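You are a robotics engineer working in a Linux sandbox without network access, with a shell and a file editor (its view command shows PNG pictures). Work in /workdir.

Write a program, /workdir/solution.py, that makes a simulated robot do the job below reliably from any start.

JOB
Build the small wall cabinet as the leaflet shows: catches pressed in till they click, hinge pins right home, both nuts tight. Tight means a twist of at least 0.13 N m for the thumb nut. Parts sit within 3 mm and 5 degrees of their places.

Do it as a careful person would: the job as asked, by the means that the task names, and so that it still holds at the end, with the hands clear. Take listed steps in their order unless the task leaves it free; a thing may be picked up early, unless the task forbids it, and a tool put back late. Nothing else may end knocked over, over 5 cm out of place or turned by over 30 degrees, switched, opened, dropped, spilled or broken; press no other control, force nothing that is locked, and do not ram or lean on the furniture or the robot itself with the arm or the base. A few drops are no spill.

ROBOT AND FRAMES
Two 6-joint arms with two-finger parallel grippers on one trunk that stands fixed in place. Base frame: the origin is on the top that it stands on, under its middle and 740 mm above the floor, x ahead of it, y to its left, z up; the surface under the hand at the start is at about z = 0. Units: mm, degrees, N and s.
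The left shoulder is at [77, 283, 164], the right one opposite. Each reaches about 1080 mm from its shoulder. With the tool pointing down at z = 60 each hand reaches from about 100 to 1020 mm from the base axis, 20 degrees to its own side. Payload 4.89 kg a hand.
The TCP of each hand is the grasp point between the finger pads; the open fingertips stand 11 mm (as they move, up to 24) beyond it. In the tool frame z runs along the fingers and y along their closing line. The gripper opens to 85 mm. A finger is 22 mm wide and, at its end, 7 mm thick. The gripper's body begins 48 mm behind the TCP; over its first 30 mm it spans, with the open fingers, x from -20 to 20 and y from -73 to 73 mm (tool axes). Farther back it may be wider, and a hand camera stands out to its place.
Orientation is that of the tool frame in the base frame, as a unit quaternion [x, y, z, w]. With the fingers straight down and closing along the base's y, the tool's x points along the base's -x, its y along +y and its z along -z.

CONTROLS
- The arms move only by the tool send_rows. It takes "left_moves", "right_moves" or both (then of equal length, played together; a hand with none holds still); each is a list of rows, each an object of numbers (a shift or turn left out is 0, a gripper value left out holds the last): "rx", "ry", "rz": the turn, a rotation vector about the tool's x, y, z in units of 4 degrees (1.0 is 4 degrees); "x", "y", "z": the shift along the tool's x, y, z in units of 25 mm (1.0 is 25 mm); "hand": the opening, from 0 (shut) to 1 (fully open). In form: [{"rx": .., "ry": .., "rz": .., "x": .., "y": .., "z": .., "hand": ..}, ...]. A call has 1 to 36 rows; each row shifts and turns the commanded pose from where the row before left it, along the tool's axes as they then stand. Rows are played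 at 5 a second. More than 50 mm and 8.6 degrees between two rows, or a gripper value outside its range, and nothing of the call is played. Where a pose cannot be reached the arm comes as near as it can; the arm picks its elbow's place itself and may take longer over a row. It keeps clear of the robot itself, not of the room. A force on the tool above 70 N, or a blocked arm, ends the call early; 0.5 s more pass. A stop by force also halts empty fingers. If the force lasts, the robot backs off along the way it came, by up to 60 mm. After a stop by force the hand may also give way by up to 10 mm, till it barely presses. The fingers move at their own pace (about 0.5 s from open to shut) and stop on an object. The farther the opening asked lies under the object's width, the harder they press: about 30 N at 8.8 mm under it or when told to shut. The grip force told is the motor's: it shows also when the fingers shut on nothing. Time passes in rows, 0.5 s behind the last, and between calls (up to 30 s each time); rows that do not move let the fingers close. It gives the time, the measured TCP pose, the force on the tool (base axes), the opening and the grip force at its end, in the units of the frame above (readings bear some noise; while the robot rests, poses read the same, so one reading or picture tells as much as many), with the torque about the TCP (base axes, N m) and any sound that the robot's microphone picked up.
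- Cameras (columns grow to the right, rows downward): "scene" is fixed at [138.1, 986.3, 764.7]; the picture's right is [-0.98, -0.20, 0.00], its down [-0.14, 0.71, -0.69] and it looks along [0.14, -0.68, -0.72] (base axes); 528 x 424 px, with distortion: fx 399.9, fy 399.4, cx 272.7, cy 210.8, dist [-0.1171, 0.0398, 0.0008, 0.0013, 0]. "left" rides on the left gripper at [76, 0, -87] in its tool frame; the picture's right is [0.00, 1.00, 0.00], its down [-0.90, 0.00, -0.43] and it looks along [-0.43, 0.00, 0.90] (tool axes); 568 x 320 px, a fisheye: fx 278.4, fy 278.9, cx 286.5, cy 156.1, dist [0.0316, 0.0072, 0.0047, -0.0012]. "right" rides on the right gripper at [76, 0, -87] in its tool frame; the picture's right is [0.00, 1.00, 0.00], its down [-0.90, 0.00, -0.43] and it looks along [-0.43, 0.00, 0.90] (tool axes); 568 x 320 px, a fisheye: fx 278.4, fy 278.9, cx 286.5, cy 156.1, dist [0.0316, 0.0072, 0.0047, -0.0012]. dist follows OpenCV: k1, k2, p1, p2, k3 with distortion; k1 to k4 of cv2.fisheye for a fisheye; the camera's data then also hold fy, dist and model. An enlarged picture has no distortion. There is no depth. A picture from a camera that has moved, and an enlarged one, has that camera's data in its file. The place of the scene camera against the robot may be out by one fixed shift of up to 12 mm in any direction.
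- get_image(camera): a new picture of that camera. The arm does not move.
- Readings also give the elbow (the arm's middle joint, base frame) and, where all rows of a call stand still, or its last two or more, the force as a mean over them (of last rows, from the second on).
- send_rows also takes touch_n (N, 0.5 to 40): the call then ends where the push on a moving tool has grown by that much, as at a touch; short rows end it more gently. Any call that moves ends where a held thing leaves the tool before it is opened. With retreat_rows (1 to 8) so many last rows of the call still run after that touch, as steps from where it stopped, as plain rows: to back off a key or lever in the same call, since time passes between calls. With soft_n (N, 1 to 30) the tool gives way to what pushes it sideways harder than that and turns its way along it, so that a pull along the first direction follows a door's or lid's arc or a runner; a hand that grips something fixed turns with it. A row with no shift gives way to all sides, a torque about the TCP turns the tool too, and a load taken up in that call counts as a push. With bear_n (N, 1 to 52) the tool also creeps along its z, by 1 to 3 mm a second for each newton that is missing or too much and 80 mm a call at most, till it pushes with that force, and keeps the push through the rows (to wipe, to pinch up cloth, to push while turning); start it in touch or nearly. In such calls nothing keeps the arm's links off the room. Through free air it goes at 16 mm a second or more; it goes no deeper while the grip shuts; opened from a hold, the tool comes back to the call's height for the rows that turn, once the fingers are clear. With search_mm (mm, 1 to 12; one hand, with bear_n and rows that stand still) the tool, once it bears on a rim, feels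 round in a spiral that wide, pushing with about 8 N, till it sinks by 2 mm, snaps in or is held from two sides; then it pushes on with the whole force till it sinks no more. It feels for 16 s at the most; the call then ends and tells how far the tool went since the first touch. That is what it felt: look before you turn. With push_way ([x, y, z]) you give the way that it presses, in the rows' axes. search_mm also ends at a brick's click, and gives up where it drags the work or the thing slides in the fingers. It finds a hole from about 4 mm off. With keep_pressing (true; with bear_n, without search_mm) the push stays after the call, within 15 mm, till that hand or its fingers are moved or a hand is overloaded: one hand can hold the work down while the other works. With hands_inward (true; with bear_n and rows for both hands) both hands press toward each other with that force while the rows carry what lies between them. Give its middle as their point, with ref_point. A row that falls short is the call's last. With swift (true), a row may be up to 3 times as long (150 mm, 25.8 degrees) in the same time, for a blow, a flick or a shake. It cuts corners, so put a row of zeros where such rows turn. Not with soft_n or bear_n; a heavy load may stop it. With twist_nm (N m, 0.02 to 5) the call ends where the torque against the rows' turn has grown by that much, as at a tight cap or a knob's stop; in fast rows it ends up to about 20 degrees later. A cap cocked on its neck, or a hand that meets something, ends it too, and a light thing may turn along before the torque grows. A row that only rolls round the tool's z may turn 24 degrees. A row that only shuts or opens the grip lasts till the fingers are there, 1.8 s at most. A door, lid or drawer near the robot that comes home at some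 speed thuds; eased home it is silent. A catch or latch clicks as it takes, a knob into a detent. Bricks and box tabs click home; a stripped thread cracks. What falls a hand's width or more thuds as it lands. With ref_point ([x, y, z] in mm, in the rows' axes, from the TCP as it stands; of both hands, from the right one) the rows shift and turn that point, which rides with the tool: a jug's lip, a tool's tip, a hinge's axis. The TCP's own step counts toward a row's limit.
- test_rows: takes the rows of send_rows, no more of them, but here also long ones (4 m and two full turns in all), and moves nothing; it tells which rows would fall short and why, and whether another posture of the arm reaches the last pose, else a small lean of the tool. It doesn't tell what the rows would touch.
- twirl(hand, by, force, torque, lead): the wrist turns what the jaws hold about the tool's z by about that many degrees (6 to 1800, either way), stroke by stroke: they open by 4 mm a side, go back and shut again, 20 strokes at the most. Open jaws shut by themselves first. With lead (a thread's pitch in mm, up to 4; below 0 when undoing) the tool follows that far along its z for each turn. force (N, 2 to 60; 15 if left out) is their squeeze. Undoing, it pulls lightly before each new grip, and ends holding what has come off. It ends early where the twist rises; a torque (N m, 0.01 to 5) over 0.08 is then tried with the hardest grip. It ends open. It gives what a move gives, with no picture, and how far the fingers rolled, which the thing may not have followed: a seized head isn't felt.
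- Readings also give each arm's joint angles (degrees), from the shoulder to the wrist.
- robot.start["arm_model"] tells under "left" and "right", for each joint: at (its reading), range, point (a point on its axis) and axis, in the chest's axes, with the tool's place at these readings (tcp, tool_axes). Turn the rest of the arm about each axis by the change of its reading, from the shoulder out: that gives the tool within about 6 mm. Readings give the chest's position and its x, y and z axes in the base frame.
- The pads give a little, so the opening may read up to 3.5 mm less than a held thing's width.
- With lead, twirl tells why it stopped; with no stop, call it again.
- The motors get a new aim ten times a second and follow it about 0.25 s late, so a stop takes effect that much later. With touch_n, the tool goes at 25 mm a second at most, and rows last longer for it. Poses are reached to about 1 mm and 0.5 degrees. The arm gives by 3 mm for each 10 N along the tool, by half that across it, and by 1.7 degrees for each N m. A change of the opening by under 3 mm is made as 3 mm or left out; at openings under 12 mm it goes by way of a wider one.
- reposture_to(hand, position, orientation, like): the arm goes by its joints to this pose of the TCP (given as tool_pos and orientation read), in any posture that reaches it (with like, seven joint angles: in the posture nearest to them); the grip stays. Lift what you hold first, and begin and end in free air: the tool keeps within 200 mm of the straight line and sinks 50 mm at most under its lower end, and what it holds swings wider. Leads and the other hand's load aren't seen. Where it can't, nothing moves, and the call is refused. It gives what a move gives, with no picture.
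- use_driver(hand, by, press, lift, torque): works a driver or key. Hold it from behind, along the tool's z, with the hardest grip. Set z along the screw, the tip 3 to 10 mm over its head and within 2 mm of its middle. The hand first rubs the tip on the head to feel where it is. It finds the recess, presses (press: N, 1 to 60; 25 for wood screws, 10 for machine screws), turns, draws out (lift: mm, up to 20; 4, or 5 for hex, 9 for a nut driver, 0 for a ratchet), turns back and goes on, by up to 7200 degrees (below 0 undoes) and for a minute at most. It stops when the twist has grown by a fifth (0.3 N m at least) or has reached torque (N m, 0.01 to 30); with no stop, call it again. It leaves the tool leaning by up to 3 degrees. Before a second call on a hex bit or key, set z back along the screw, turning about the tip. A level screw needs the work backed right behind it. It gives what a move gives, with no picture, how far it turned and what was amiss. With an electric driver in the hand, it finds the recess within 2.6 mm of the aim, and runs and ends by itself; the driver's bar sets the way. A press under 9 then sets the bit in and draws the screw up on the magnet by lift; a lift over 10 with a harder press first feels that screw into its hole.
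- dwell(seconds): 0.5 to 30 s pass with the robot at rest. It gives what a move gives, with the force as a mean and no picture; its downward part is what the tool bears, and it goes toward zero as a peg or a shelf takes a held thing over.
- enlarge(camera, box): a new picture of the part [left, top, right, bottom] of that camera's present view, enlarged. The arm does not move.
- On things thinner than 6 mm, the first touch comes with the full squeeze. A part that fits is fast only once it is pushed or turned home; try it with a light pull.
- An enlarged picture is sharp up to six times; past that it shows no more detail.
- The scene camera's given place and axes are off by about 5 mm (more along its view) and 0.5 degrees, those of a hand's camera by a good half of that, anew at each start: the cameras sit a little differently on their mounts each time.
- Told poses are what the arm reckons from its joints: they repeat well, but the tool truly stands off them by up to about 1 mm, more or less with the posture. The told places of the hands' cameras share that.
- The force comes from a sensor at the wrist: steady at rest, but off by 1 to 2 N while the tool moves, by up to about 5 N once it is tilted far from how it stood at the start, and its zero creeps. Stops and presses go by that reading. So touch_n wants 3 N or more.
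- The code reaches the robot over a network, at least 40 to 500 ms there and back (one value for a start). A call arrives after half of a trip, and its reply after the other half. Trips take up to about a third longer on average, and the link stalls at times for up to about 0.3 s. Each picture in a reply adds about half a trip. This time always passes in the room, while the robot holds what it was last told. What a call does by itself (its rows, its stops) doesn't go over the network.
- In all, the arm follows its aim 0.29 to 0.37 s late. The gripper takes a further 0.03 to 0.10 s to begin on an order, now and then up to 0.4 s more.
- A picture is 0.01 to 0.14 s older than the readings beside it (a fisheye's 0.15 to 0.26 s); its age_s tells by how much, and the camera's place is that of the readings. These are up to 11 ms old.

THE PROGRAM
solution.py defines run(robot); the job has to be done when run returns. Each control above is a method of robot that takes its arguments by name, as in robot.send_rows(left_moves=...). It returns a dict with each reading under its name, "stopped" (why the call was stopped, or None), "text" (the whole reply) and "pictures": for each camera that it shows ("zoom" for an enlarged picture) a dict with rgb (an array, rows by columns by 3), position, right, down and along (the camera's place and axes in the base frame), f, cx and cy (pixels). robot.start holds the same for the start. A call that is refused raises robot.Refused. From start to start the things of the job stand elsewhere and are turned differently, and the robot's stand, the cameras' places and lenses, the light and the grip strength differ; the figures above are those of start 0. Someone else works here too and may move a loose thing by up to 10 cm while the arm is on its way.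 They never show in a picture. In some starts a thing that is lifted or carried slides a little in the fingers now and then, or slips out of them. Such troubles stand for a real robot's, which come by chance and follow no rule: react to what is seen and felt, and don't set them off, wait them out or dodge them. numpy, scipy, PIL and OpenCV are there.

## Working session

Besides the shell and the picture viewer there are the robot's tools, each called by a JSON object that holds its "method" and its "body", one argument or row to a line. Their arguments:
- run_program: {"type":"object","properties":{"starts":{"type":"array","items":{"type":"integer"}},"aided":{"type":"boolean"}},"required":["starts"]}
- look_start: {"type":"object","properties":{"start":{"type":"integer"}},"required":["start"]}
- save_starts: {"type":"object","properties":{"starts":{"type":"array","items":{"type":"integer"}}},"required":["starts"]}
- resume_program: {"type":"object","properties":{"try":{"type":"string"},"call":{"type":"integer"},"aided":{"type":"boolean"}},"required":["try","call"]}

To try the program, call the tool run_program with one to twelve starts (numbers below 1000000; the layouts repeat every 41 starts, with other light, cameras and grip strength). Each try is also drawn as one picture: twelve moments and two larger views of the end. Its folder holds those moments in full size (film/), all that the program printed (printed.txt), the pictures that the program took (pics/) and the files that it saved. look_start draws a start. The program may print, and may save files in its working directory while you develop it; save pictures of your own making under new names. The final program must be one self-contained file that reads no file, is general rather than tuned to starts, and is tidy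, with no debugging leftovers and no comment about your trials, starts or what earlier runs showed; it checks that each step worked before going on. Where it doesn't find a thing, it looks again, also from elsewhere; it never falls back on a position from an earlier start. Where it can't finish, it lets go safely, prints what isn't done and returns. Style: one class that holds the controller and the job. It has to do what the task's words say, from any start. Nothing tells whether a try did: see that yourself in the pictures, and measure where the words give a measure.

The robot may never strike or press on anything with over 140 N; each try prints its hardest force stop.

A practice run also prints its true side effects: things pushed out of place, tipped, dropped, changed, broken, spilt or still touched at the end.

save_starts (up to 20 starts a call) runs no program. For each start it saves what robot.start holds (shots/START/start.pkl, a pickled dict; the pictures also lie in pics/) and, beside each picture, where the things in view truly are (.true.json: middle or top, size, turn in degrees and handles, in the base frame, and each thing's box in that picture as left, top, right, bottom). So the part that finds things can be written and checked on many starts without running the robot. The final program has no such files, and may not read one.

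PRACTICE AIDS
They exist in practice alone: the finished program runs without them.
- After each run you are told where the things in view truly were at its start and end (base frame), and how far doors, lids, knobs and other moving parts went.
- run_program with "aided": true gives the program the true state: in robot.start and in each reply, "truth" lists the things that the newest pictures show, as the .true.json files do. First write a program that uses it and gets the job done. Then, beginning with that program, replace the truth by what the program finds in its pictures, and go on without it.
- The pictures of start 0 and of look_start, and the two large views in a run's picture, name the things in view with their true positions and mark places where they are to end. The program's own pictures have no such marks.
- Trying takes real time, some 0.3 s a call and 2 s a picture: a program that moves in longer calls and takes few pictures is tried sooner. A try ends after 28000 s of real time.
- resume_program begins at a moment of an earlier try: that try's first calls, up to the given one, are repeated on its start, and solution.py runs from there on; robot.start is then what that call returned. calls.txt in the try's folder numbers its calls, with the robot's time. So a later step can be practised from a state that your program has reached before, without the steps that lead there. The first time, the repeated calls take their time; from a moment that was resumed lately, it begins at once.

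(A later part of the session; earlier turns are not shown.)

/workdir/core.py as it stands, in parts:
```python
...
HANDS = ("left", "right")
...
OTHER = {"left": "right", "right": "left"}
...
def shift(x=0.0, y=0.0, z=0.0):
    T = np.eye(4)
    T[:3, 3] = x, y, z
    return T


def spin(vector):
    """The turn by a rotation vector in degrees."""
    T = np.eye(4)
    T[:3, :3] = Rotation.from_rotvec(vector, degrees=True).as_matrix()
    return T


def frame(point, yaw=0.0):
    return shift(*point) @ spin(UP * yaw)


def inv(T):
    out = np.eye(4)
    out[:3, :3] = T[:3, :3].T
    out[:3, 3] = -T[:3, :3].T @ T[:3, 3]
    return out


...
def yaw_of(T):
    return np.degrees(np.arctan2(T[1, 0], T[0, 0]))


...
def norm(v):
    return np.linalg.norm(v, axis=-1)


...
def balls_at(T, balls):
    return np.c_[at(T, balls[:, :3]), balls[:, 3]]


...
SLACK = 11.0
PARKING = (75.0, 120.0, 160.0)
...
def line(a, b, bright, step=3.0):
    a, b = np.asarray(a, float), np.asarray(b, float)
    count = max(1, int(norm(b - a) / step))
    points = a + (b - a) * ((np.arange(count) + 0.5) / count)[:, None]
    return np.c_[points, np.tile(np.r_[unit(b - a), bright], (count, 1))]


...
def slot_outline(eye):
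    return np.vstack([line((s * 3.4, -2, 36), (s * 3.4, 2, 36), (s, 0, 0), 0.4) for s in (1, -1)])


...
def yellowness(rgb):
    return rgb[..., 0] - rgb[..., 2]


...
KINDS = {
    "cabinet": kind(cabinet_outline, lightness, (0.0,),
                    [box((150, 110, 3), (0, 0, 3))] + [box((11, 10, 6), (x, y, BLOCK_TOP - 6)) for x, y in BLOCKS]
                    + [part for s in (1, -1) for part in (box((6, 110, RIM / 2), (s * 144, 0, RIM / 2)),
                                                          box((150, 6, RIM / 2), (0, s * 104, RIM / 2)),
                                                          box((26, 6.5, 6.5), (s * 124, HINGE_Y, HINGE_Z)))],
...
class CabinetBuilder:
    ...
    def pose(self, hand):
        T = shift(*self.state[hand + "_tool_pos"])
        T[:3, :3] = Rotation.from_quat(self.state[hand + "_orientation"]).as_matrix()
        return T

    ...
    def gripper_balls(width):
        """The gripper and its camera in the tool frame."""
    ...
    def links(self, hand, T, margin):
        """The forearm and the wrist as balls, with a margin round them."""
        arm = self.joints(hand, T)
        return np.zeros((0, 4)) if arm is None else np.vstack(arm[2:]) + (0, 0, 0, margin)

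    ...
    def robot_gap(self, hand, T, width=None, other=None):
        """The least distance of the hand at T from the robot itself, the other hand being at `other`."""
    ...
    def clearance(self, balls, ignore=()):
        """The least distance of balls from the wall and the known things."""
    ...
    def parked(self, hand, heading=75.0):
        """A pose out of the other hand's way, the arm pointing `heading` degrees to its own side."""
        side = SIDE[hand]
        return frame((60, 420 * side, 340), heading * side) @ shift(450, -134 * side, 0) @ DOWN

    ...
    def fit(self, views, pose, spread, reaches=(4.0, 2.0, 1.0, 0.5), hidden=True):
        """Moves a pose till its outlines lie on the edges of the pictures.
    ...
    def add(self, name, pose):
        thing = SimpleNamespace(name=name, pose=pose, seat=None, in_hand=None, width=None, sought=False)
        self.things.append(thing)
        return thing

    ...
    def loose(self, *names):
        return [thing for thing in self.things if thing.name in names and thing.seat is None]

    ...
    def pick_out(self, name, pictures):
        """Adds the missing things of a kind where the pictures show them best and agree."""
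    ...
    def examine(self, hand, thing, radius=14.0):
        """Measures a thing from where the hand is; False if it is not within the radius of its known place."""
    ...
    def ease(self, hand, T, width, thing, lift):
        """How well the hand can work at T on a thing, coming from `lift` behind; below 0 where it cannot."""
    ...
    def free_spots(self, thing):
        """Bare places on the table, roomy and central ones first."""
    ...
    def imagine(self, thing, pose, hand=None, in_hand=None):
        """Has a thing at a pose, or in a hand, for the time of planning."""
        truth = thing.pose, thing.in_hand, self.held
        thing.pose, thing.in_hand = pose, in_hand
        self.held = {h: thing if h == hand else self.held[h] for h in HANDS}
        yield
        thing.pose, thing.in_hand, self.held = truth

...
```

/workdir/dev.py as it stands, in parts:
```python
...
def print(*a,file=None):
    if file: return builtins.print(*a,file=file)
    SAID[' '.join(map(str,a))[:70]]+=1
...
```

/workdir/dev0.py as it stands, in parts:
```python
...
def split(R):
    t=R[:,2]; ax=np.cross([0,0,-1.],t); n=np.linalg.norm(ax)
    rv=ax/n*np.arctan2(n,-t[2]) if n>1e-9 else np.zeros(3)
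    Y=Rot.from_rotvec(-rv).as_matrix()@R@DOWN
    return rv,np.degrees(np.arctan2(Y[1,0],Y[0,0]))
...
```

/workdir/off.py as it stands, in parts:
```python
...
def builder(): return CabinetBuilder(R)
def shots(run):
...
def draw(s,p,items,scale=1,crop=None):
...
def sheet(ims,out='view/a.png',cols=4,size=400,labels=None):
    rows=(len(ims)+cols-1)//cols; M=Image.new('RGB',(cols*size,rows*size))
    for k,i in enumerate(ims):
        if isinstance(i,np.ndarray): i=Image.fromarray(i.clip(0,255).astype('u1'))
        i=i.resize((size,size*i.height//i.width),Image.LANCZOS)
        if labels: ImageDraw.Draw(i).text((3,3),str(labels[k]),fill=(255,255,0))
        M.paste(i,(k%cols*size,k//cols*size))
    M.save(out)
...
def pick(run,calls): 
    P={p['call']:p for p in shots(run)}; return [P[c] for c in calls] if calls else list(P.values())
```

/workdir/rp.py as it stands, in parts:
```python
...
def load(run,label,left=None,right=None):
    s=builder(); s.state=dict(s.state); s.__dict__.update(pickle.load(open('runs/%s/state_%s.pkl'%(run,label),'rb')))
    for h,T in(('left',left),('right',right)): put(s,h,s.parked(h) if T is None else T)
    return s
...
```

```bash
cd /workdir && cat off.py rp.py ed.py show.py; cat ksim.py; cat drops.py
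```

```text
import glob, pickle, os, sys, json
import numpy as np, cv2
from PIL import Image, ImageDraw
from core import *
np.set_printoptions(precision=2, suppress=True, linewidth=170)
class R: start=pickle.load(open('/workdir/shots/9/start.pkl','rb'))
def builder(): return CabinetBuilder(R)
def shots(run):
    fs=sorted(glob.glob(run+'/p[0-9]*.pkl'),key=lambda f:int(os.path.basename(f)[1:-4])); ims=sorted(glob.glob(run+'/pics/*zoom.png'),key=lambda f:int(os.path.basename(f).split('_')[0]))
    out=[]
    for f,i in zip(fs,ims[len(ims)-len(fs):]):
        p=pickle.load(open(f,'rb')); p['rgb']=np.array(Image.open(i).convert('RGB'),np.float32); p['file']=i; out.append(p)
        if 'free' in p: p['free']=np.unpackbits(p['free']).reshape(568,568)
        else:
            s=builder(); s.state=dict(s.state); h=p['hand']; o=OTHER[h]; s.state[h+'_gripper_width']=p['width']; T=s.parked(o)
            s.state[o+'_tool_pos']=T[:3,3]; s.state[o+'_orientation']=Rotation.from_matrix(T[:3,:3]).as_quat(); p['free']=s.free_view(p,False)
    return out
def draw(s,p,items,scale=1,crop=None):
    im=Image.fromarray(p['rgb'].astype('u1')).resize((568*scale,568*scale),Image.BICUBIC); d=ImageDraw.Draw(im); allp=[]
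    for T,outline,*col in items:
        Tc=inv(s.camera(p))@T; e=outline(inv(Tc)[:3,3]); P=at(Tc,e[:,:3]); ok=s.in_sight(p,P)
        for (u,v),o in zip((s.project(p,P)+.5)*scale-.5,ok):
            d.ellipse([u-.6,v-.6,u+.6,v+.6],fill=(col[0] if col else (255,0,0)) if o else (0,120,255)); allp.append((u,v))
    if crop:
        a=np.array(allp); c=(a.min(0)+a.max(0))/2; im=im.crop((c[0]-crop,c[1]-crop,c[0]+crop,c[1]+crop))
    return im
def sheet(ims,out='view/a.png',cols=4,size=400,labels=None):
    rows=(len(ims)+cols-1)//cols; M=Image.new('RGB',(cols*size,rows*size))
    for k,i in enumerate(ims):
        if isinstance(i,np.ndarray): i=Image.fromarray(i.clip(0,255).astype('u1'))
        i=i.resize((size,size*i.height//i.width),Image.LANCZOS)
        if labels: ImageDraw.Draw(i).text((3,3),str(labels[k]),fill=(255,255,0))
        M.paste(i,(k%cols*size,k//cols*size))
    M.save(out)
def truth_cab(p):
    c=[t for t in p['truth'] if t['name']=='small cabinet'][0]
    return frame((*c['centre'][:2],0),c['yaw'])@shift(0,6.75,0)
def overlay(p,names=None,scale=2):
    s=builder(); s.mount[p['hand']]=p['mount']; items=[]
    for n,pose,seat,in_hand,held in p['things']:
        if KINDS[n].outline and (names is None or n in names): items.append((p['tool']@in_hand if held else pose,KINDS[n].outline,(0,255,0) if held else (255,0,0)))
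    return draw(s,p,items,scale)
def pick(run,calls): 
    P={p['call']:p for p in shots(run)}; return [P[c] for c in calls] if calls else list(P.values())
from off import *
def load(run,label,left=None,right=None):
    s=builder(); s.state=dict(s.state); s.__dict__.update(pickle.load(open('runs/%s/state_%s.pkl'%(run,label),'rb')))
    for h,T in(('left',left),('right',right)): put(s,h,s.parked(h) if T is None else T)
    return s
def put(s,h,T): s.state[h+'_tool_pos']=T[:3,3].copy(); s.state[h+'_orientation']=Rotation.from_matrix(T[:3,:3]).as_quat()
def sub(p,*pairs):
    p='/workdir/src/'+p; s=open(p).read()
    for a,b in zip(pairs[::2],pairs[1::2]):
        assert a in s,(p,a)
        s=s.replace(a,b)
    open(p,'w').write(s)
def block(p,start,end,new):
    p='/workdir/src/'+p; s=open(p).read(); i=s.index(start); j=s.index(end,i+1) if end else len(s)
    open(p,'w').write(s[:i]+new+s[j:])
from off import *
# show.py cols size run:calls ...
ims=[];labs=[]
for a in sys.argv[3:]:
    run,_,c=a.partition(':'); raw=run.endswith('!'); run=glob.glob('runs/'+run.rstrip('!'))[0]
    for p in pick(run,[int(x) for x in c.split(',') if x]): ims.append(p['rgb'] if raw else overlay(p)); labs.append('%s #%d %s'%(run[5:],p['call'],p['tag']))
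sheet(ims,cols=int(sys.argv[1]),size=int(sys.argv[2]),labels=labs)
"""kinematic stand-in: checks only the planning (reach, ways, relays) on the seen layouts"""
from off import *
import time, io, contextlib
L=pickle.load(open('layouts.pkl','rb'))
class Rb:
    start=R.start
    class Refused(Exception): pass
class K(CabinetBuilder):
    def __init__(s,n):
        super().__init__(Rb); s.state=dict(s.state,stopped=None,text=''); s.out=[]; s.tests=0; s.bad=0; s.rows=0; s.n=n
        rng=np.random.default_rng(n); T=L[n]
        for t in T:
            k=t['name'].split()[-1]; c=np.array(t['centre']); y=t['yaw']
            if k=='cabinet': s.cabinet=s.add(k,frame((*c[:2],0),y)@shift(0,6.75,0))
            elif k=='door': s.add(k,frame((*c[:2],30),y)@shift(0,6.75,0))
            elif k in('shelf','divider','bar'): s.add(k,frame(c,y))
            elif k=='rail': s.add(k,frame(c,y+90))
            elif k in('nut','spacer'): s.add(k,frame((*c[:2],{'nut':8.5,'spacer':10}[k]+10*(c[2]>14))))
            elif k=='catch': s.add('lying catch',frame(c,y+180)) if c[2]<9 else s.add('standing catch',frame((*c[:2],12.5)))
            elif k=='leaflet': s.add(k,frame((c[0]-81,c[1],0)))
        P=[np.array(t['centre']) for t in T if t['name'].endswith('pin')] or [np.array([190.,y+s.cabinet.pose[1,3],24]) for y in (170,-152)]
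        for a,b in (P,P[::-1]): s.add('pin',frame(a,np.degrees(np.arctan2(*(b-a)[1::-1]))))
        if not s.loose('leaflet'): s.add('leaflet',frame((max(at(s.cabinet.pose,corners('cabinet'))[:,0].max()+20,540),s.cabinet.pose[1,3]+20,0)))
        s.add_fixtures([]); s.wall=max(700,s.loose('leaflet')[0].pose[0,3]+185)
        for k in('nut','spacer'):
            while s.missing(k):
                p=np.r_[rng.uniform((70,0),(330,450)),KINDS[k].heights[0]]
                if s.clearance(np.array([[*p,10]]))>15 and norm(p[:2]-(60,420))>100 and norm(p[:2])>120: s.add(k,frame(p))
        pts=np.array([(x,y,0.) for x in range(130,560,25) for y in range(-400,420,25)])
        s.bare_places=np.array([p for p in pts if s.clearance(np.array([[p[0],p[1],25,0]]))>30 and min(norm(p[:2]-(60,420)),norm(p[:2]-(60,-420)))>130])
        s.calibrated={'left','right'}
        for h,p,y in (('left',(260,400,380),-60),('right',(400,-170,300),0)): s.put(h,frame(p,y)@DOWN)
    def put(s,h,T): s.state[h+'_tool_pos']=T[:3,3].copy(); s.state[h+'_orientation']=Rotation.from_matrix(T[:3,:3]).as_quat()
    def judge(s,h,T,w):
        a=s.joints(h,T)
        if a is None: return 'joint'
        keep=s.held; s.held={k:None for k in HANDS}; bias=s.BIAS+5*np.sin(T[0,3]/17+T[1,3]/23+7*T[0,0]+5*T[2,1])
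        g=s.robot_gap(h,T,w); g0=s.robot_gap(h,T,w,shift(5000)) if g<bias else g; s.held=keep
        if g0<bias: return "the robot's body"
        if g<bias: return 'the other arm'
    BIAS=float(os.environ.get('BIAS',1))
    def call(s,name,**k):
        s.state=dict(s.state,stopped=None,text='heard: snap')
        if name=='twirl': s.state['text']=s.state['stopped']='the twist at the wrist rose to the torque asked for'
        if name not in('send_rows','test_rows'): return s.state
        h='left' if 'left_moves' in k else 'right'; T=s.pose(h); w=s.width(h); s.tests+=name=='test_rows'
        for r in k[h+'_moves']:
            T1=T@shift(*[25*r.get(a,0) for a in 'xyz'])@spin([4*r.get('r'+a,0) for a in 'xyz'])
            if 'hand' in r: w=r['hand']*85 or s.want
            if r and (name=='test_rows' or len(k[h+'_moves'])<8):
                why=s.judge(h,T1,w)
                if why:
                    if name=='test_rows': s.bad+=1; return dict(text='fall short '+why)
                    s.out.append('SHORT(%s)'%why); s.state['text']='out of reach'; break
            T=T1
        if name=='test_rows': return dict(text='every row is in reach')
        s.rows+=len(k[h+'_moves']); s.put(h,T); s.state[h+'_gripper_width']=w; return s.state
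    def take(s,hand,thing,grasp,width,turn): s.want=width; return super().take(hand,thing,grasp,width,turn)
    def lower(s,hand,goal,*a,**k): return super().lower(hand,goal,beyond=0)
    want=12.
    def settle(s,hand,goal,*a,**k): s.move(hand,goal)
    def true_up(s,*a): pass
    def examine(s,*a): return True
    def shoot(s,*a): return None
    def find_cabinet(s,*a): return True
    def measure_held(s,*a): return True
    def fit(s,v,p,*a,**k): return p,1.
    def scan(s,pic,sh,o,p,*a): return [(1.,p)]
    def sight_hinge(s,*a): return True
    def start_thread(s,h,g,f): s.move(h,g); return True
    def measure_door(s,hand): return s.pose(hand)@s.held[hand].in_hand
    def survey(s): raise RuntimeError('survey')
    def note(s,*w):
        if w[0]=='pick': s.out.append(''.join(x[0] for x in w[1].split())[:2].ljust(1)+w[1][1]*(' ' not in w[1])+w[2][0].upper()+(str(w[5]) if w[5] else ''))
        if w[0]=='SETBACK': s.out.append('!'+w[1]+':'+str(w[2])[:28]+'!')
        if w[0]=='pull': s.out.append('pull%d'%w[1][0])
MAST0=beads((-10,0,20),(-200,0,800),45,30)
if __name__=='__main__':
    for n in map(int,sys.argv[1:]):
        s=K(n); t0=time.time()
        with contextlib.redirect_stdout(io.StringIO()) as f: s.run()
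        import itertools
        print(n,'OK' if 'built' in f.getvalue() else 'FAIL','%.0fs t%d/%d r%d'%(time.time()-t0,s.bad,s.tests,s.rows),*[k for k,_ in itertools.groupby(s.out,lambda x:x if x[0] in '!S' else object()) for k in [next(_)]],flush=True)
from off import *
KEY={'catch':'catch','spacer':'spacer','nut':'nut','pin':'pin','bar':'bar','rail':'rail','shelf':'shelf','divider':'divider','door':'door'}
def cases():
    out=[]
    for r in sorted(glob.glob('runs/027_*')):
        P=shots(r); log=open(r+'/log.txt').read().split('\n')
        for l in log:
            if ' dropped ' in l:
                c=int(l.split()[0][1:]); n=l.split()[2]; place=np.array(l.split('[')[1].split(']')[0].split(),float)
                ps=[p for p in P if p['call']>c and p['tag']=='drop '+n]
                if not ps: continue
                T={tuple(t['centre']):t for p in ps for t in p['truth'] if t['name'].endswith(n)}
                known=[t[1][:3,3] for t in ps[0]['things'] if t[0].endswith(n)]
                T=[t for t in T.values() if all(norm(np.array(t['centre'])-k)>12 for k in known)]
                out.append((r,n,place,ps,T))
    return out
if __name__=='__main__':
    C=cases()
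    for n in KEY:
        print(n,' | '.join('%s:'%r[14:]+','.join('d%d z%d t%d'%(norm(np.array(t['centre'][:2])-pl[:2]),t['centre'][2],t['tilt']) for t in T) for r,k,pl,ps,T in C if k==n))
```

```bash
cd /workdir && cat > t.py <<'E'
from rp import *
for run,label in (('031_start178','hinge_pin_2'),('031_start169','hinge_pin_1')):
    s=load(run,label)
    print(run,[(t.name,t.pose[:3,3].round().tolist(),round(yaw_of(t.pose))) for t in s.things if t.name in('pin','strip','cabinet','rack','leaflet','spacer','nut','bar','standing catch','lying catch')])
    sort=KINDS['pin']
    for t in s.loose('pin'):
        print('pin',t.pose[:3,3].round(),'spots',[p.round().tolist() for p in s.free_spots(t)])
        for h in HANDS:
            out=[]
            for g,w in sort.grasps+list(sort.makeshift):
                T=t.pose@g
                with s.imagine(t,t.pose,h,inv(g)):
                    e=s.ease(h,T,w+SLACK,t,100)
                    rg=max(min(s.robot_gap(h,P,w+SLACK,s.parked(OTHER[h],hd)) for P in (T,T@shift(z=-100))) for hd in PARKING)
                    room=s.clearance(np.vstack([balls_at(T,s.gripper_balls(w+SLACK)),s.links(h,T,20)]),[t])
                out.append('%s%d/%d'%('*' if e>0 else '',max(rg,-99),room))
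            print(' ',h,*out)
E
python3 t.py; ls runs/031_start169 | head -30
```

```text
031_start178 [('cabinet', [330.0, 100.0, 0.0], -179), ('leaflet', [541.0, 155.0, 0.0], -2), ('bar', [262.0, -327.0, 4.0], 3), ('pin', [463.0, 219.0, 86.0], -179), ('pin', [168.0, 14.0, 24.0], 90), ('rack', [234.0, -194.0, 0.0], 178), ('strip', [166.0, 172.0, 0.0], -89), ('spacer', [292.0, 340.0, 10.0], 0), ('spacer', [46.0, 96.0, 10.0], 0), ('nut', [114.0, 145.0, 8.0], 0), ('nut', [36.0, 144.0, 8.0], 0), ('standing catch', [166.0, 189.0, 12.0], 0), ('lying catch', [68.0, 189.0, 7.0], -120)]
pin [168.  14.  24.] spots [[405.0, -100.0, 0.0], [405.0, -175.0, 0.0], [455.0, -125.0, 0.0], [455.0, -200.0, 0.0], [405.0, -250.0, 0.0], [505.0, -150.0, 0.0]]
  left 59/-12 58/-15 58/-15 58/-19 60/-14 60/-14 58/-19 49/-17 63/-8 63/-8 49/-17 8/-13 67/-4 67/-4 8/-17 -99/-25 70/-4 70/-4 -99/-25 -99/-25 22/-4 22/-19 -99/-25 60/-18 60/-18 91/-19 91/-19 30/-10 30/-10 100/-23 100/-23 -22/0 -22/0
  right 59/-12 58/-15 58/-15 58/-19 60/-14 60/-14 58/-19 58/-17 35/-8 35/-8 58/-17 59/-13 1/-4 1/-4 59/-17 62/-25 -99/-4 -99/-4 62/-25 36/-45 -99/-4 -99/-19 36/-45 60/-18 60/-18 91/-19 91/-19 30/-10 30/-10 100/-23 100/-23 -22/0 -22/0
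031_start169 [('cabinet', [350.0, 96.0, 1.0], 4), ('leaflet', [538.0, 157.0, 0.0], 0), ('bar', [272.0, -330.0, 4.0], 12), ('pin', [164.0, 332.0, 24.0], -90), ('pin', [167.0, 10.0, 24.0], 90), ('rack', [318.0, -177.0, 0.0], 0), ('strip', [166.0, 171.0, 0.0], -90), ('spacer', [49.0, 68.0, 10.0], 0), ('spacer', [74.0, 165.0, 10.0], 0), ('nut', [315.0, 319.0, 8.0], 0), ('nut', [118.0, 41.0, 8.0], 0), ('lying catch', [116.0, 188.0, 7.0], -100), ('lying catch', [58.0, 222.0, 7.0], -100)]
pin [164. 332.  24.] spots [[155.0, -100.0, 0.0], [130.0, -150.0, 0.0], [130.0, -225.0, 0.0], [480.0, -100.0, 0.0], [505.0, -150.0, 0.0], [555.0, -125.0, 0.0]]
  left -99/4 -99/3 -99/3 -99/4 -99/4 -99/4 -99/4 -99/4 -99/4 -99/4 -99/4 *-1/4 -99/4 -99/4 *-1/4 *1/1 -99/4 -99/4 *1/1 3/-24 -99/4 -99/4 3/-24 -99/5 -99/5 -99/5 -99/5 -18/5 -18/5 -99/4 -99/4 *11/4 *11/4
  right -22/4 -21/3 -21/3 -12/4 -28/4 -28/4 -12/4 *-3/4 -99/4 -99/4 *-3/4 *-1/4 -99/4 -99/4 *-1/4 1/-34 -99/4 -99/4 1/-34 3/-57 -99/4 -99/4 3/-57 *-2/5 *-2/5 -36/5 -24/5 *17/5 *17/5 -99/4 -37/4 *20/4 *20/4
pin [167.  10.  24.] spots [[155.0, -100.0, 0.0], [130.0, -150.0, 0.0], [130.0, -225.0, 0.0], [480.0, -100.0, 0.0], [505.0, -150.0, 0.0], [555.0, -125.0, 0.0]]
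  left 58/-13 57/-14 57/-14 57/-14 59/-13 59/-13 57/-14 51/-16 63/-12 63/-12 51/-16 9/-16 *68/0 *68/0 9/-16 -99/-18 *67/4 *67/4 -99/-18 -99/-19 *19/4 19/4 -99/-19 58/-14 58/-14 90/-18 90/-18 *28/5 *28/5 99/-21 99/-21 -25/4 -25/4
  right 58/-13 57/-14 57/-14 57/-14 59/-13 59/-13 57/-14 56/-16 33/-12 33/-12 56/-16 57/-16 *0/0 *0/0 57/-16 59/-18 -99/4 -99/4 59/-18 38/-28 -99/4 -99/4 38/-28 58/-14 58/-14 90/-18 90/-18 *28/5 *28/5 99/-21 99/-21 -25/4 -99/4
calls.txt
film
film.png
log.txt
p006.pkl
p009.pkl
p012.pkl
p015.pkl
p020.pkl
p023.pkl
p026.pkl
p029.pkl
p034.pkl
p037.pkl
p040.pkl
p045.pkl
p048.pkl
p051.pkl
p064.pkl
p068.pkl
p078.pkl
p079.pkl
p093.pkl
p104.pkl
p105.pkl
p116.pkl
p117.pkl
p130.pkl
p131.pkl
p134.pkl
```

```bash
cd /workdir && cat > t.py <<'E'
from off import *
s=builder(); ims=[]
for c,T in ((228,frame((406.3,-102.4,4.8),-147.8)),(271,frame((453,-122.3,4.8),-179.9))):
    p,=pick('runs/031_start178',[c]); s.mount[p['hand']]=p['mount']
    T=T@spin((0,4.45,0))
    print([t for t in p['truth'] if 'pin' in t['name']])
    ims+=[draw(s,p,[(T,KINDS['pin'].outline)],2), (yellowness(p['rgb'])*1.5+100)]
sheet(ims,cols=2,size=700)
E
python3 t.py
```

```text
[{'name': 'hinge pin', 'centre': [405.0, -103.0, 5.0], 'size': [12.0, 12.0, 71.0], 'yaw': -103.0, 'tilt': 86, 'foot_top_z': [-4.0, 14.0]}, {'name': 'hinge pin', 'centre': [165.0, 11.0, 24.0], 'size': [12.0, 12.0, 71.0], 'yaw': 172.0, 'tilt': 90, 'foot_top_z': [18.0, 30.0]}]
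[{'name': 'hinge pin', 'centre': [453.0, -123.0, 5.0], 'size': [12.0, 12.0, 71.0], 'yaw': 111.0, 'tilt': 86, 'foot_top_z': [-5.0, 15.0]}, {'name': 'hinge pin', 'centre': [165.0, 11.0, 24.0], 'size': [12.0, 12.0, 71.0], 'yaw': -180.0, 'tilt': 90, 'foot_top_z': [17.0, 31.0]}]
```

View /workdir/view/a.png

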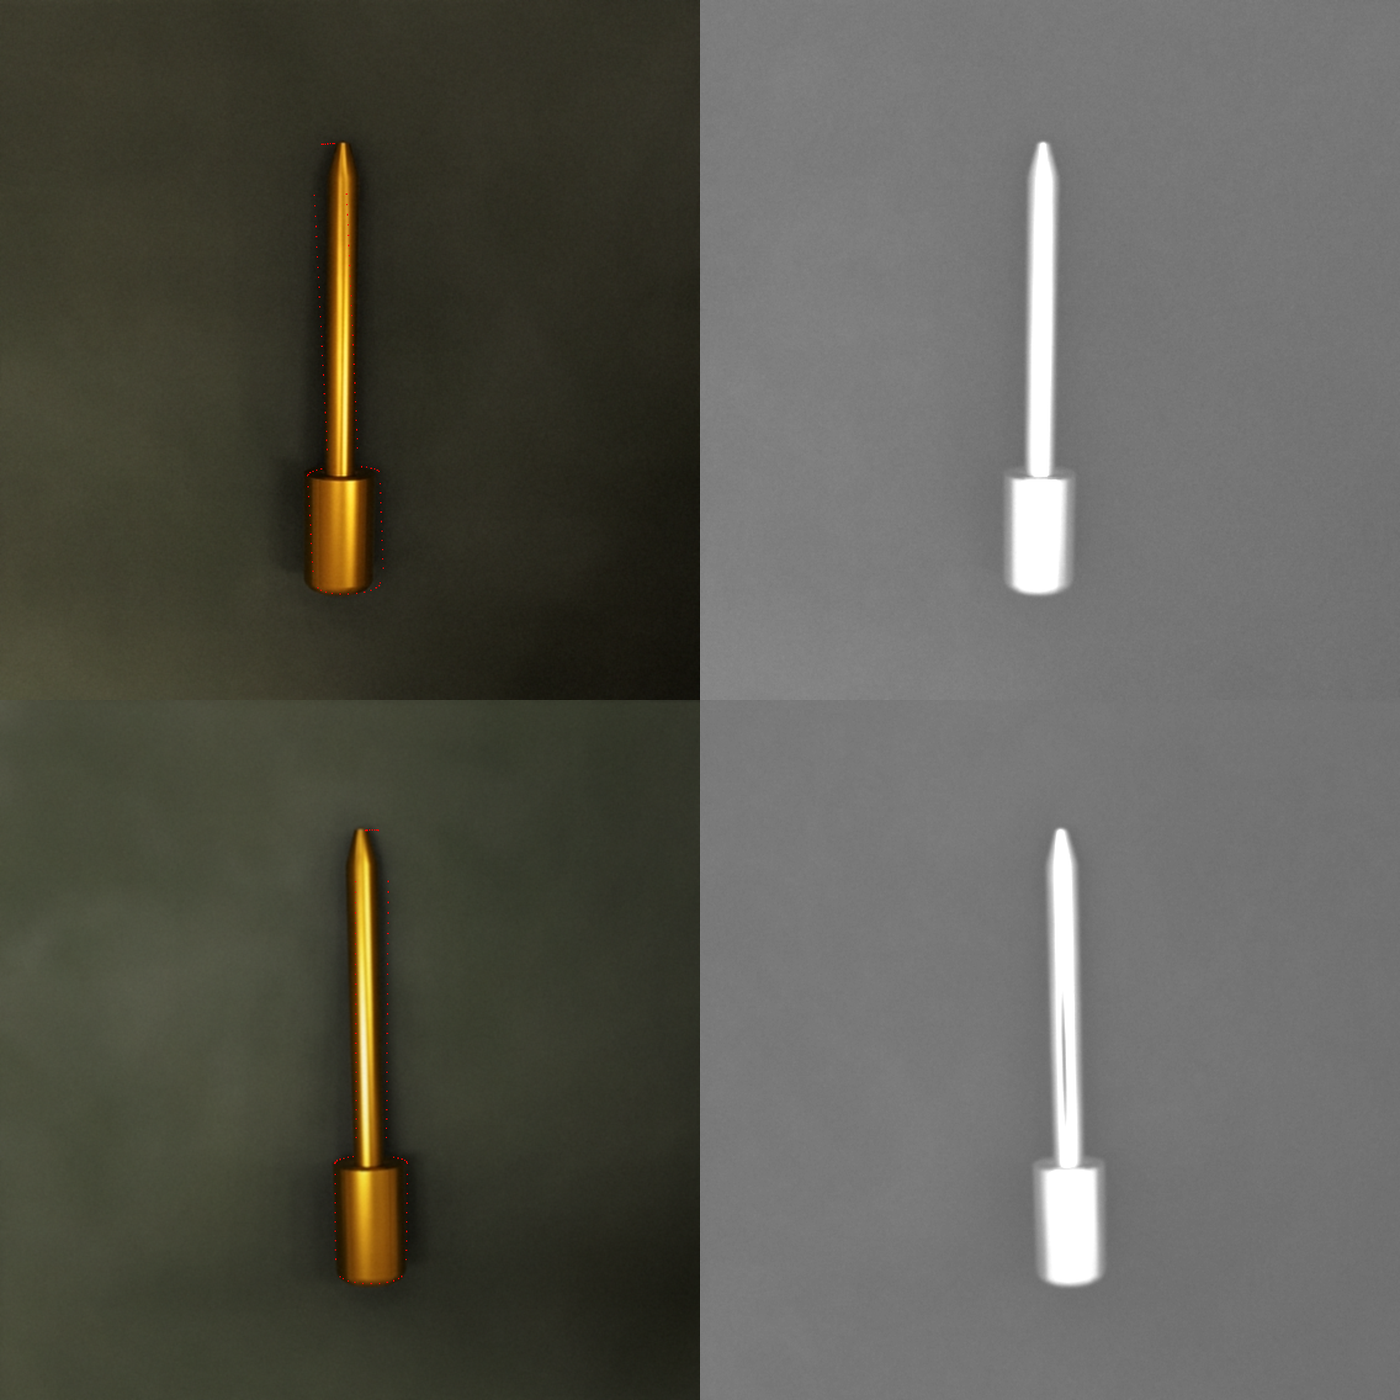

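```bash
cd /workdir && cat > t.py <<'E'
from off import *
import core
def ratio(rgb): return 200*(rgb[...,0]-rgb[...,2])/(rgb[...,0]+rgb[...,2]+30)
ims=[];labs=[]
for r in sorted(glob.glob('runs/02[6-9]_*')+glob.glob('runs/03*')):
    if not os.path.exists(r+'/log.txt'): continue
    calls=[int(l.split()[0][1:]) for l in open(r+'/log.txt') if ' pin examine' in l]
    if not calls: continue
    P={p['call']:p for p in shots(r)}
    for c in calls:
        if c not in P: continue
        p=P[c]; s=builder(); s.mount[p['hand']]=p['mount']
        for n,pose,seat,ih,held in p['things']:
            t=s.add(n,pose.copy()); t.seat=seat
        th=min(s.loose('pin'),key=lambda t:norm((t.pose-p['tool'])[:2,3])); p0=th.pose.copy()
        s.shoot=lambda *a:p; res=[]
        for sh in (yellowness,ratio):
            KINDS['pin'].shade=sh; th.pose=p0.copy(); notes=[]; s.note=lambda *w:notes.append(w)
            ok=s.examine(p['hand'],th); res.append((th.pose.copy(),max([x[1] for x in notes[0][2]],default=0)))
        d=inv(res[0][0])@res[1][0]
        print(r[5:],c,'z%.0f'%p0[2,3],res[0][1],res[1][1],d[:2,3].round(1),round(yaw_of(d),1))
        if len(ims)<12 and (abs(yaw_of(d))>1 or norm(d[:2,3])>.7 or res[1][1]<.75): ims.append(draw(s,p,[(res[1][0],KINDS['pin'].outline)],2)); labs.append(r[5:]+' %d'%c)
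sheet(ims,cols=4,size=450,labels=labs)
E
python3 t.py
```

```text
026_start83 92 z24 0.59 0.68 [-0.1 -0.1] -0.1
026_start83 122 z24 0.69 0.62 [-0.   0.2] -0.1
026_start87 109 z24 0.96 0.67 [-0.1  0.1] 0.0
026_start87 142 z24 0.7 0.75 [-0.   0.2] -0.5
026_start87 149 z24 0.66 0.89 [-0.   0.2] -0.4
026_start87 162 z24 0.7 0.73 [-0.1 -0.1] -0.7
026_start87 182 z5 0.31 0.88 [-0.  -0.8] 2.1
026_start91 89 z24 0.69 0.51 [-0. -0.] 0.0
026_start91 119 z24 0.46 0.61 [-0.  -0.4] -1.5
026_start96 100 z24 0.79 0.8 [-0. -0.] -0.4
026_start96 137 z24 0.58 0.77 [-0.  -0.1] -0.5
026_start96 158 z5 0.15 0.78 [0.1 0.3] -3.6
027_start10 123 z24 0.52 0.57 [-0.  -0.4] -0.2
027_start12 128 z24 0.62 0.8 [ 0.  -0.1] 0.0
027_start16 140 z24 0.59 0.55 [-0.  0.] -0.5
027_start19 134 z24 0.58 0.69 [-0.1 -0.1] 0.1
027_start20 134 z24 0.52 0.58 [-0.1 -0.4] -0.9
027_start21 129 z24 0.74 0.62 [-0.  -0.1] -0.0
027_start24 124 z24 0.67 0.62 [-0.   0.1] -0.1
027_start6 114 z24 0.61 0.58 [ 0. -0.] 0.1
027_start7 124 z24 0.73 0.58 [-0.1  0.2] 0.2
027_start8 127 z24 0.73 0.73 [-0.1  0.2] 0.1
028_start123 461 z24 0.63 0.53 [-0.1 -0. ] -0.2
028_start123 494 z24 0.66 0.54 [-0.  -0.2] -0.8
028_start123 562 z5 0.39 0.5 [ 0.  -0.7] -1.6
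028_start123 626 z5 0.58 0.58 [-0.1 -0.3] 0.3
028_start125 272 z24 0.7 0.74 [-0. -0.] -0.1
028_start125 299 z24 0.74 0.76 [-0.1  0. ] -0.4
028_start128 354 z24 0.47 0.62 [ 0.  -0.6] -1.8
028_start128 414 z5 0.39 0.84 [-0.4 -0.8] -0.0
028_start128 448 z24 0 0 [0. 0.] 0.0
028_start128 451 z24 0 0 [0. 0.] 0.0
028_start131 347 z24 0.61 0.73 [-0.1 -0.2] -0.5
028_start131 378 z24 0.82 0.7 [-0.1  0. ] -0.1
028_start134 385 z24 0.36 0.6 [-0.1 -0.9] 1.9
028_start134 414 z24 0.45 0.66 [-0.  -0.6] -1.4
028_start134 476 z5 0.39 0.78 [-0.2  1.4] -0.3
028_start140 415 z24 0.55 0.45 [-0.1 -0.3] -0.4
028_start140 442 z24 0.54 0.55 [-0.1  0.6] 0.2
028_start140 450 z24 0.62 0.62 [-0. -0.] -0.3
028_start145 461 z24 0.48 0.62 [-0.1 -0.4] 0.3
028_start145 489 z24 0.47 0.46 [-0.   0.4] -0.4
028_start149 566 z24 0.61 0.57 [-0.1  0.1] -0.2
028_start149 626 z5 0.43 0.83 [-0.1  0.7] 2.0
028_start149 691 z5 0.49 0.85 [-0.2 -0.5] -0.6
028_start149 725 z5 0.47 0.83 [-0.1 -0.6] -0.5
028_start149 787 z5 0.55 0.83 [-0.1  0.3] 0.3
028_start149 845 z5 0.4 0.86 [-0.1 -0.6] 0.1
031_start173 196 z24 0.51 0.63 [-0.1 -0.5] -1.7
031_start173 232 z24 0.72 0.87 [0.1 0.1] -0.2
031_start173 253 z5 0.23 0.71 [0.  0.1] -3.1
031_start178 207 z24 0.64 0.8 [0. 0.] -0.4
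031_start178 228 z5 0.17 0.78 [ 0.1 -0.2] -3.1
031_start178 271 z5 0.43 0.59 [0.  0.7] 1.6
031_start186 210 z24 0.42 0.59 [-0.1  1. ] 1.9
031_start186 246 z24 0.5 0.84 [0.  0.5] 0.8
031_start186 267 z5 0.55 0.93 [0.  0.2] 0.3
031_start193 270 z24 0.48 0.74 [-0.1  0.3] -0.0
031_start193 300 z24 0.88 0.64 [-0. -0.] 0.5
031_start193 321 z5 0.34 0.66 [0.1 0.9] 1.1
```

View /workdir/view/a.png

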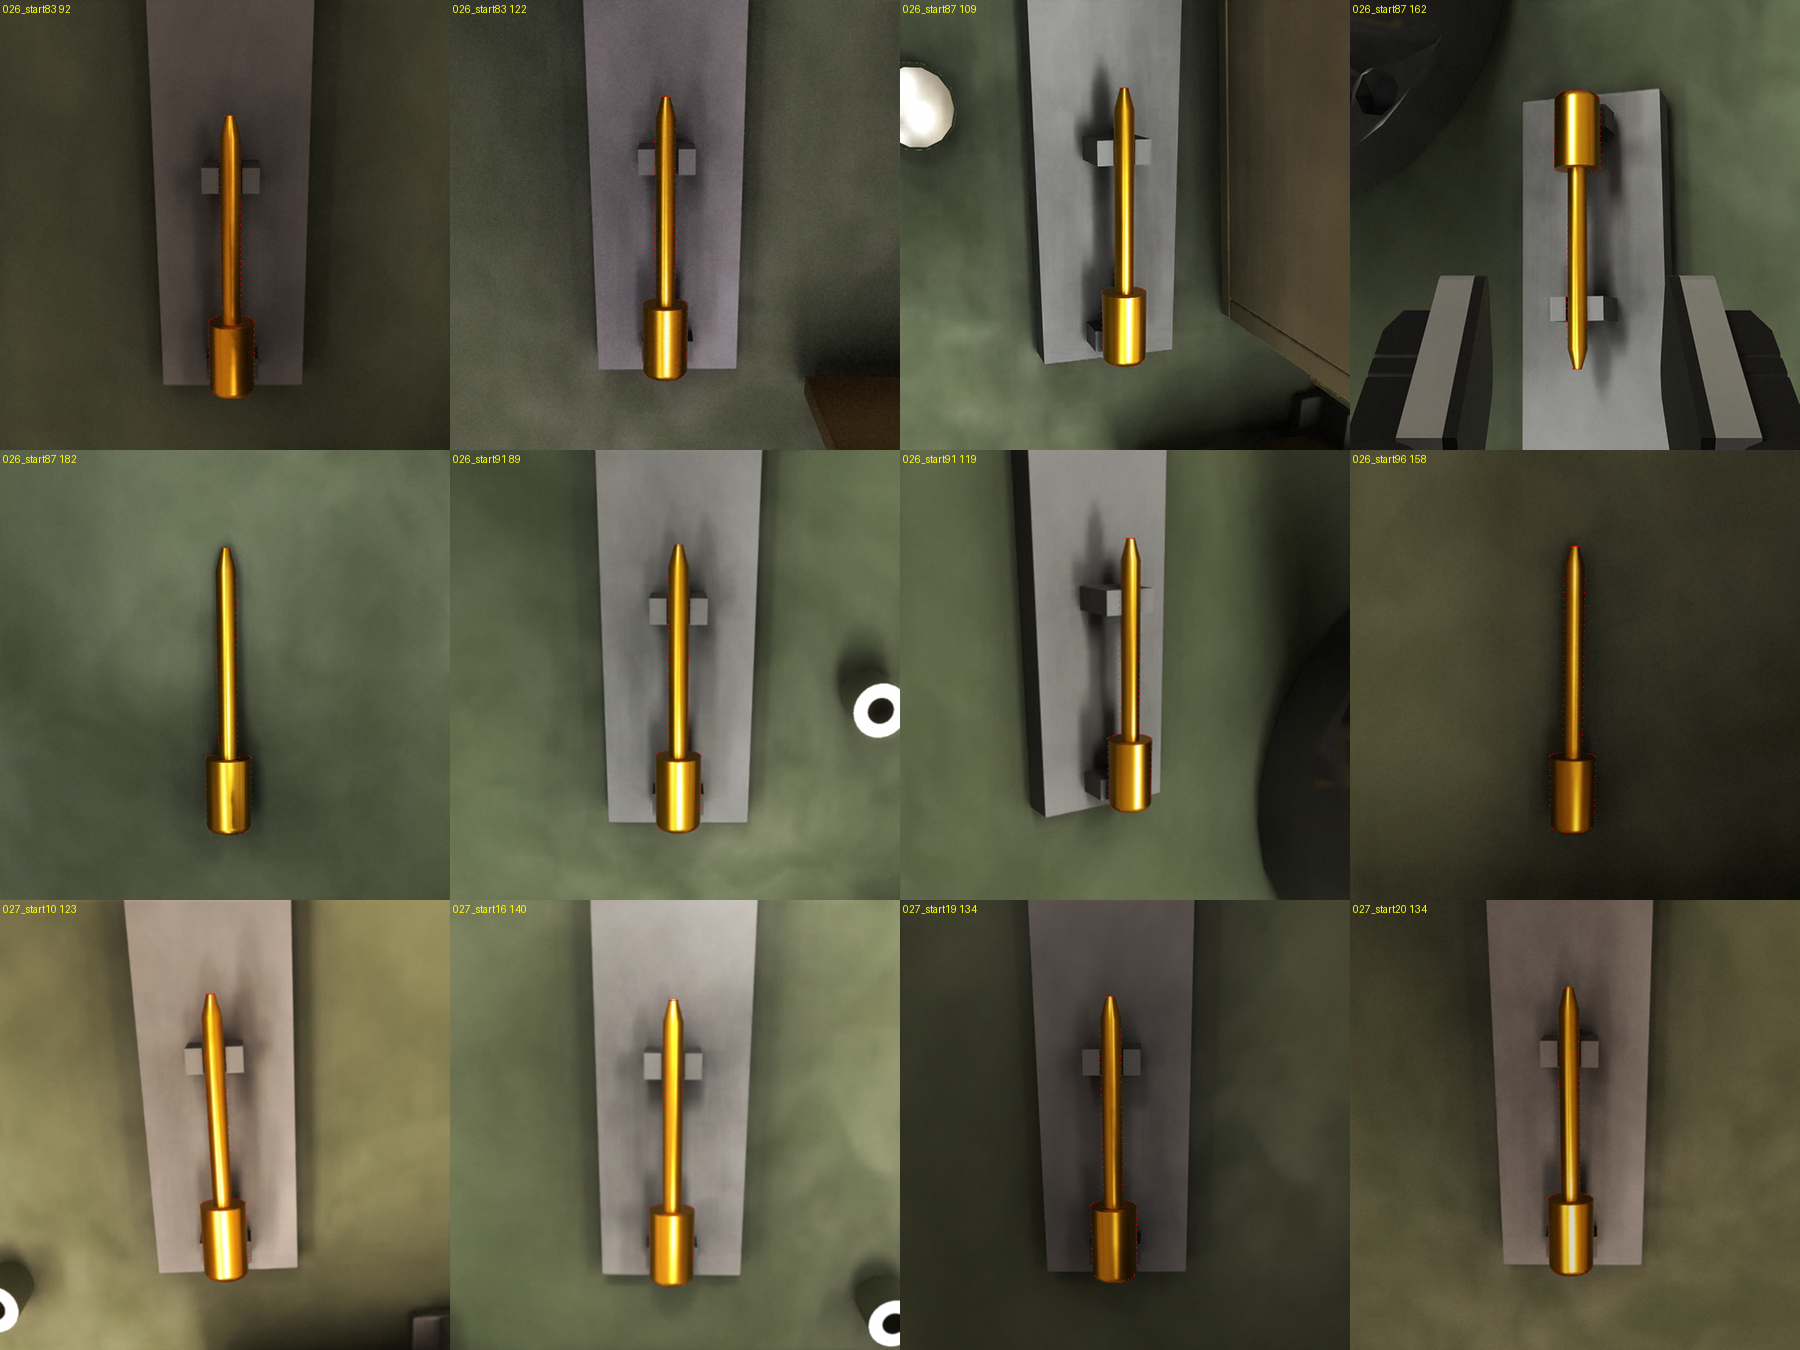

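```bash
cd /workdir && cat > t.py <<'E'
from off import *
def ratio(rgb): return 200*(rgb[...,0]-rgb[...,2])/(rgb[...,0]+rgb[...,2]+30)
for r in sorted(glob.glob('runs/02[78]_*')+glob.glob('runs/031*'))[::2]:
    P=shots(r)[:8]; out=[]
    for sh in (yellowness,ratio):
        KINDS['pin'].shade=sh; s=builder(); s.pick_out('pin',P); out.append(sorted([(*t.pose[:3,3].round().astype(int).tolist(),round(yaw_of(t.pose))) for t in s.things]))
    print(r[5:],out[0],out[1] if np.shape(out[0])!=np.shape(out[1]) or np.abs(np.array(out[0])-out[1]).max()>4 else 'same',flush=True)
E
timeout 560 python3 t.py > o1.txt &
cat > t2.py <<'E'
from off import *
ims=[];labs=[]
def unsigned(eye): return slot_outline(eye)*(1,1,1,1,1,1,0,0,0)
def deep(eye): return np.vstack([line((s*3.4,k*3,34),(s*3.4,k*3,20),(0,0,0),1) for s in(1,-1) for k in [np.sign(eye[1])]])
for r in sorted(glob.glob('runs/031*')):
    calls=[int(l.split()[0][1:]) for l in open(r+'/log.txt') if ' slots ' in l]
    P={p['call']:p for p in shots(r)}
    for c in calls:
        p=P[c]; s=builder(); s.mount[p['hand']]=p['mount']
        for n,pose,*_ in p['things']:
            if n!='shelf': continue
            o=[]
            for ol in (slot_outline,unsigned,deep):
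                T,sh=s.fit([(p,lightness,ol)],pose,(1,0,0,0,0,0),(1.5,.8,.4)); o.append('%5.2f/%.1f'%((inv(pose)@T)[0,3],sh))
            print(r[9:],c,*o)
            if len(ims)<24: ims.append(draw(s,p,[(T,slot_outline),(T,deep,(0,255,0))],3,crop=110)); labs.append('%s %d'%(r[14:],c))
sheet(ims,cols=8,size=220,labels=labs)
E
python3 t2.py; wait; cat o1.txt
```

```text
start169 117 -0.55/0.5 -0.55/0.7 -0.70/0.9
start169 117 -0.18/0.5 -0.53/1.0 -0.60/1.0
start169 131 -0.00/0.5 -0.33/0.6  0.05/0.6
start169 131 -0.09/0.5 -0.48/1.0 -0.50/1.0
start169 165  0.34/0.5  0.34/0.5  0.49/0.7
start169 165  1.16/0.5  0.70/0.8  0.52/1.0
start169 183  0.46/0.5  0.46/0.5  0.48/0.9
start169 183  0.45/0.5 -0.09/1.0 -0.20/1.0
start169 218  0.04/0.7  0.04/0.7  0.04/0.5
start169 218 -0.19/0.5 -0.72/1.0 -0.81/1.0
start173 109 -0.09/0.5 -0.44/1.0 -0.42/1.0
start173 109 -0.51/0.5 -0.51/0.5 -0.57/0.5
start173 128 -0.12/0.5 -0.40/0.7 -0.48/1.0
start173 128 -0.16/0.5 -0.16/0.5 -0.21/0.8
start178 121  0.65/0.5  1.02/0.5  1.14/1.0
start178 121 -0.05/0.5 -0.05/0.5 -0.57/0.8
start178 150 -0.05/0.5  0.34/0.8  0.44/1.0
start178 150 -0.01/0.5 -0.01/0.5 -0.08/0.8
start186 119 -0.44/0.8 -0.44/0.8 -0.25/0.5
start186 119 -0.46/0.5  0.10/0.7 -0.00/1.0
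start186 153 -0.13/0.9 -0.13/0.9 -0.16/1.0
start186 153  0.27/0.5  0.78/0.8  0.62/1.0
start193 150 -0.82/0.5 -0.81/0.6 -0.84/0.6
start193 150 -0.12/0.5 -0.47/0.9 -0.53/1.0
start193 164 -0.05/0.5 -0.05/0.5  0.04/0.3
start193 164  0.02/0.5 -0.32/0.8 -0.41/1.0
start193 200 -0.10/0.5 -0.10/0.5 -0.21/1.0
start193 200  0.43/0.5  0.03/1.0 -0.03/1.0
start193 214 -0.10/0.5 -0.10/0.5 -0.22/0.7
start193 214  0.02/0.5 -0.44/1.0 -0.44/1.0
027_start10 [(227, 384, 24, -90), (239, 63, 24, 90)] same
027_start16 [(221, 43, 24, -83), (256, -274, 24, 98)] same
027_start20 [(210, 332, 24, -90), (211, 11, 24, 90)] [(210, 12, 24, 90), (211, 332, 24, -90)]
027_start24 [(216, -293, 24, 90), (219, 32, 24, -90)] same
027_start7 [(213, 333, 24, -90), (215, 10, 24, 90)] same
028_start123 [(216, 14, 24, 90), (223, 336, 24, -90)] same
028_start128 [(166, 13, 24, 90), (167, 330, 24, -90)] [(165, 330, 24, -90), (166, 13, 24, 90)]
028_start134 [(218, 436, 24, -90), (224, 113, 24, 90)] same
028_start145 [(201, 364, 24, -90), (214, 43, 24, 90)] same
031_start168 [(163, 284, 24, -90), (167, -39, 24, 90)] same
031_start173 [(203, 44, 24, 90), (204, 365, 24, -90)] same
031_start178 [(165, 330, 24, -90), (168, 14, 24, 90)] same
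031_start186 [(207, 364, 24, -90), (215, 44, 24, 90)] same
```

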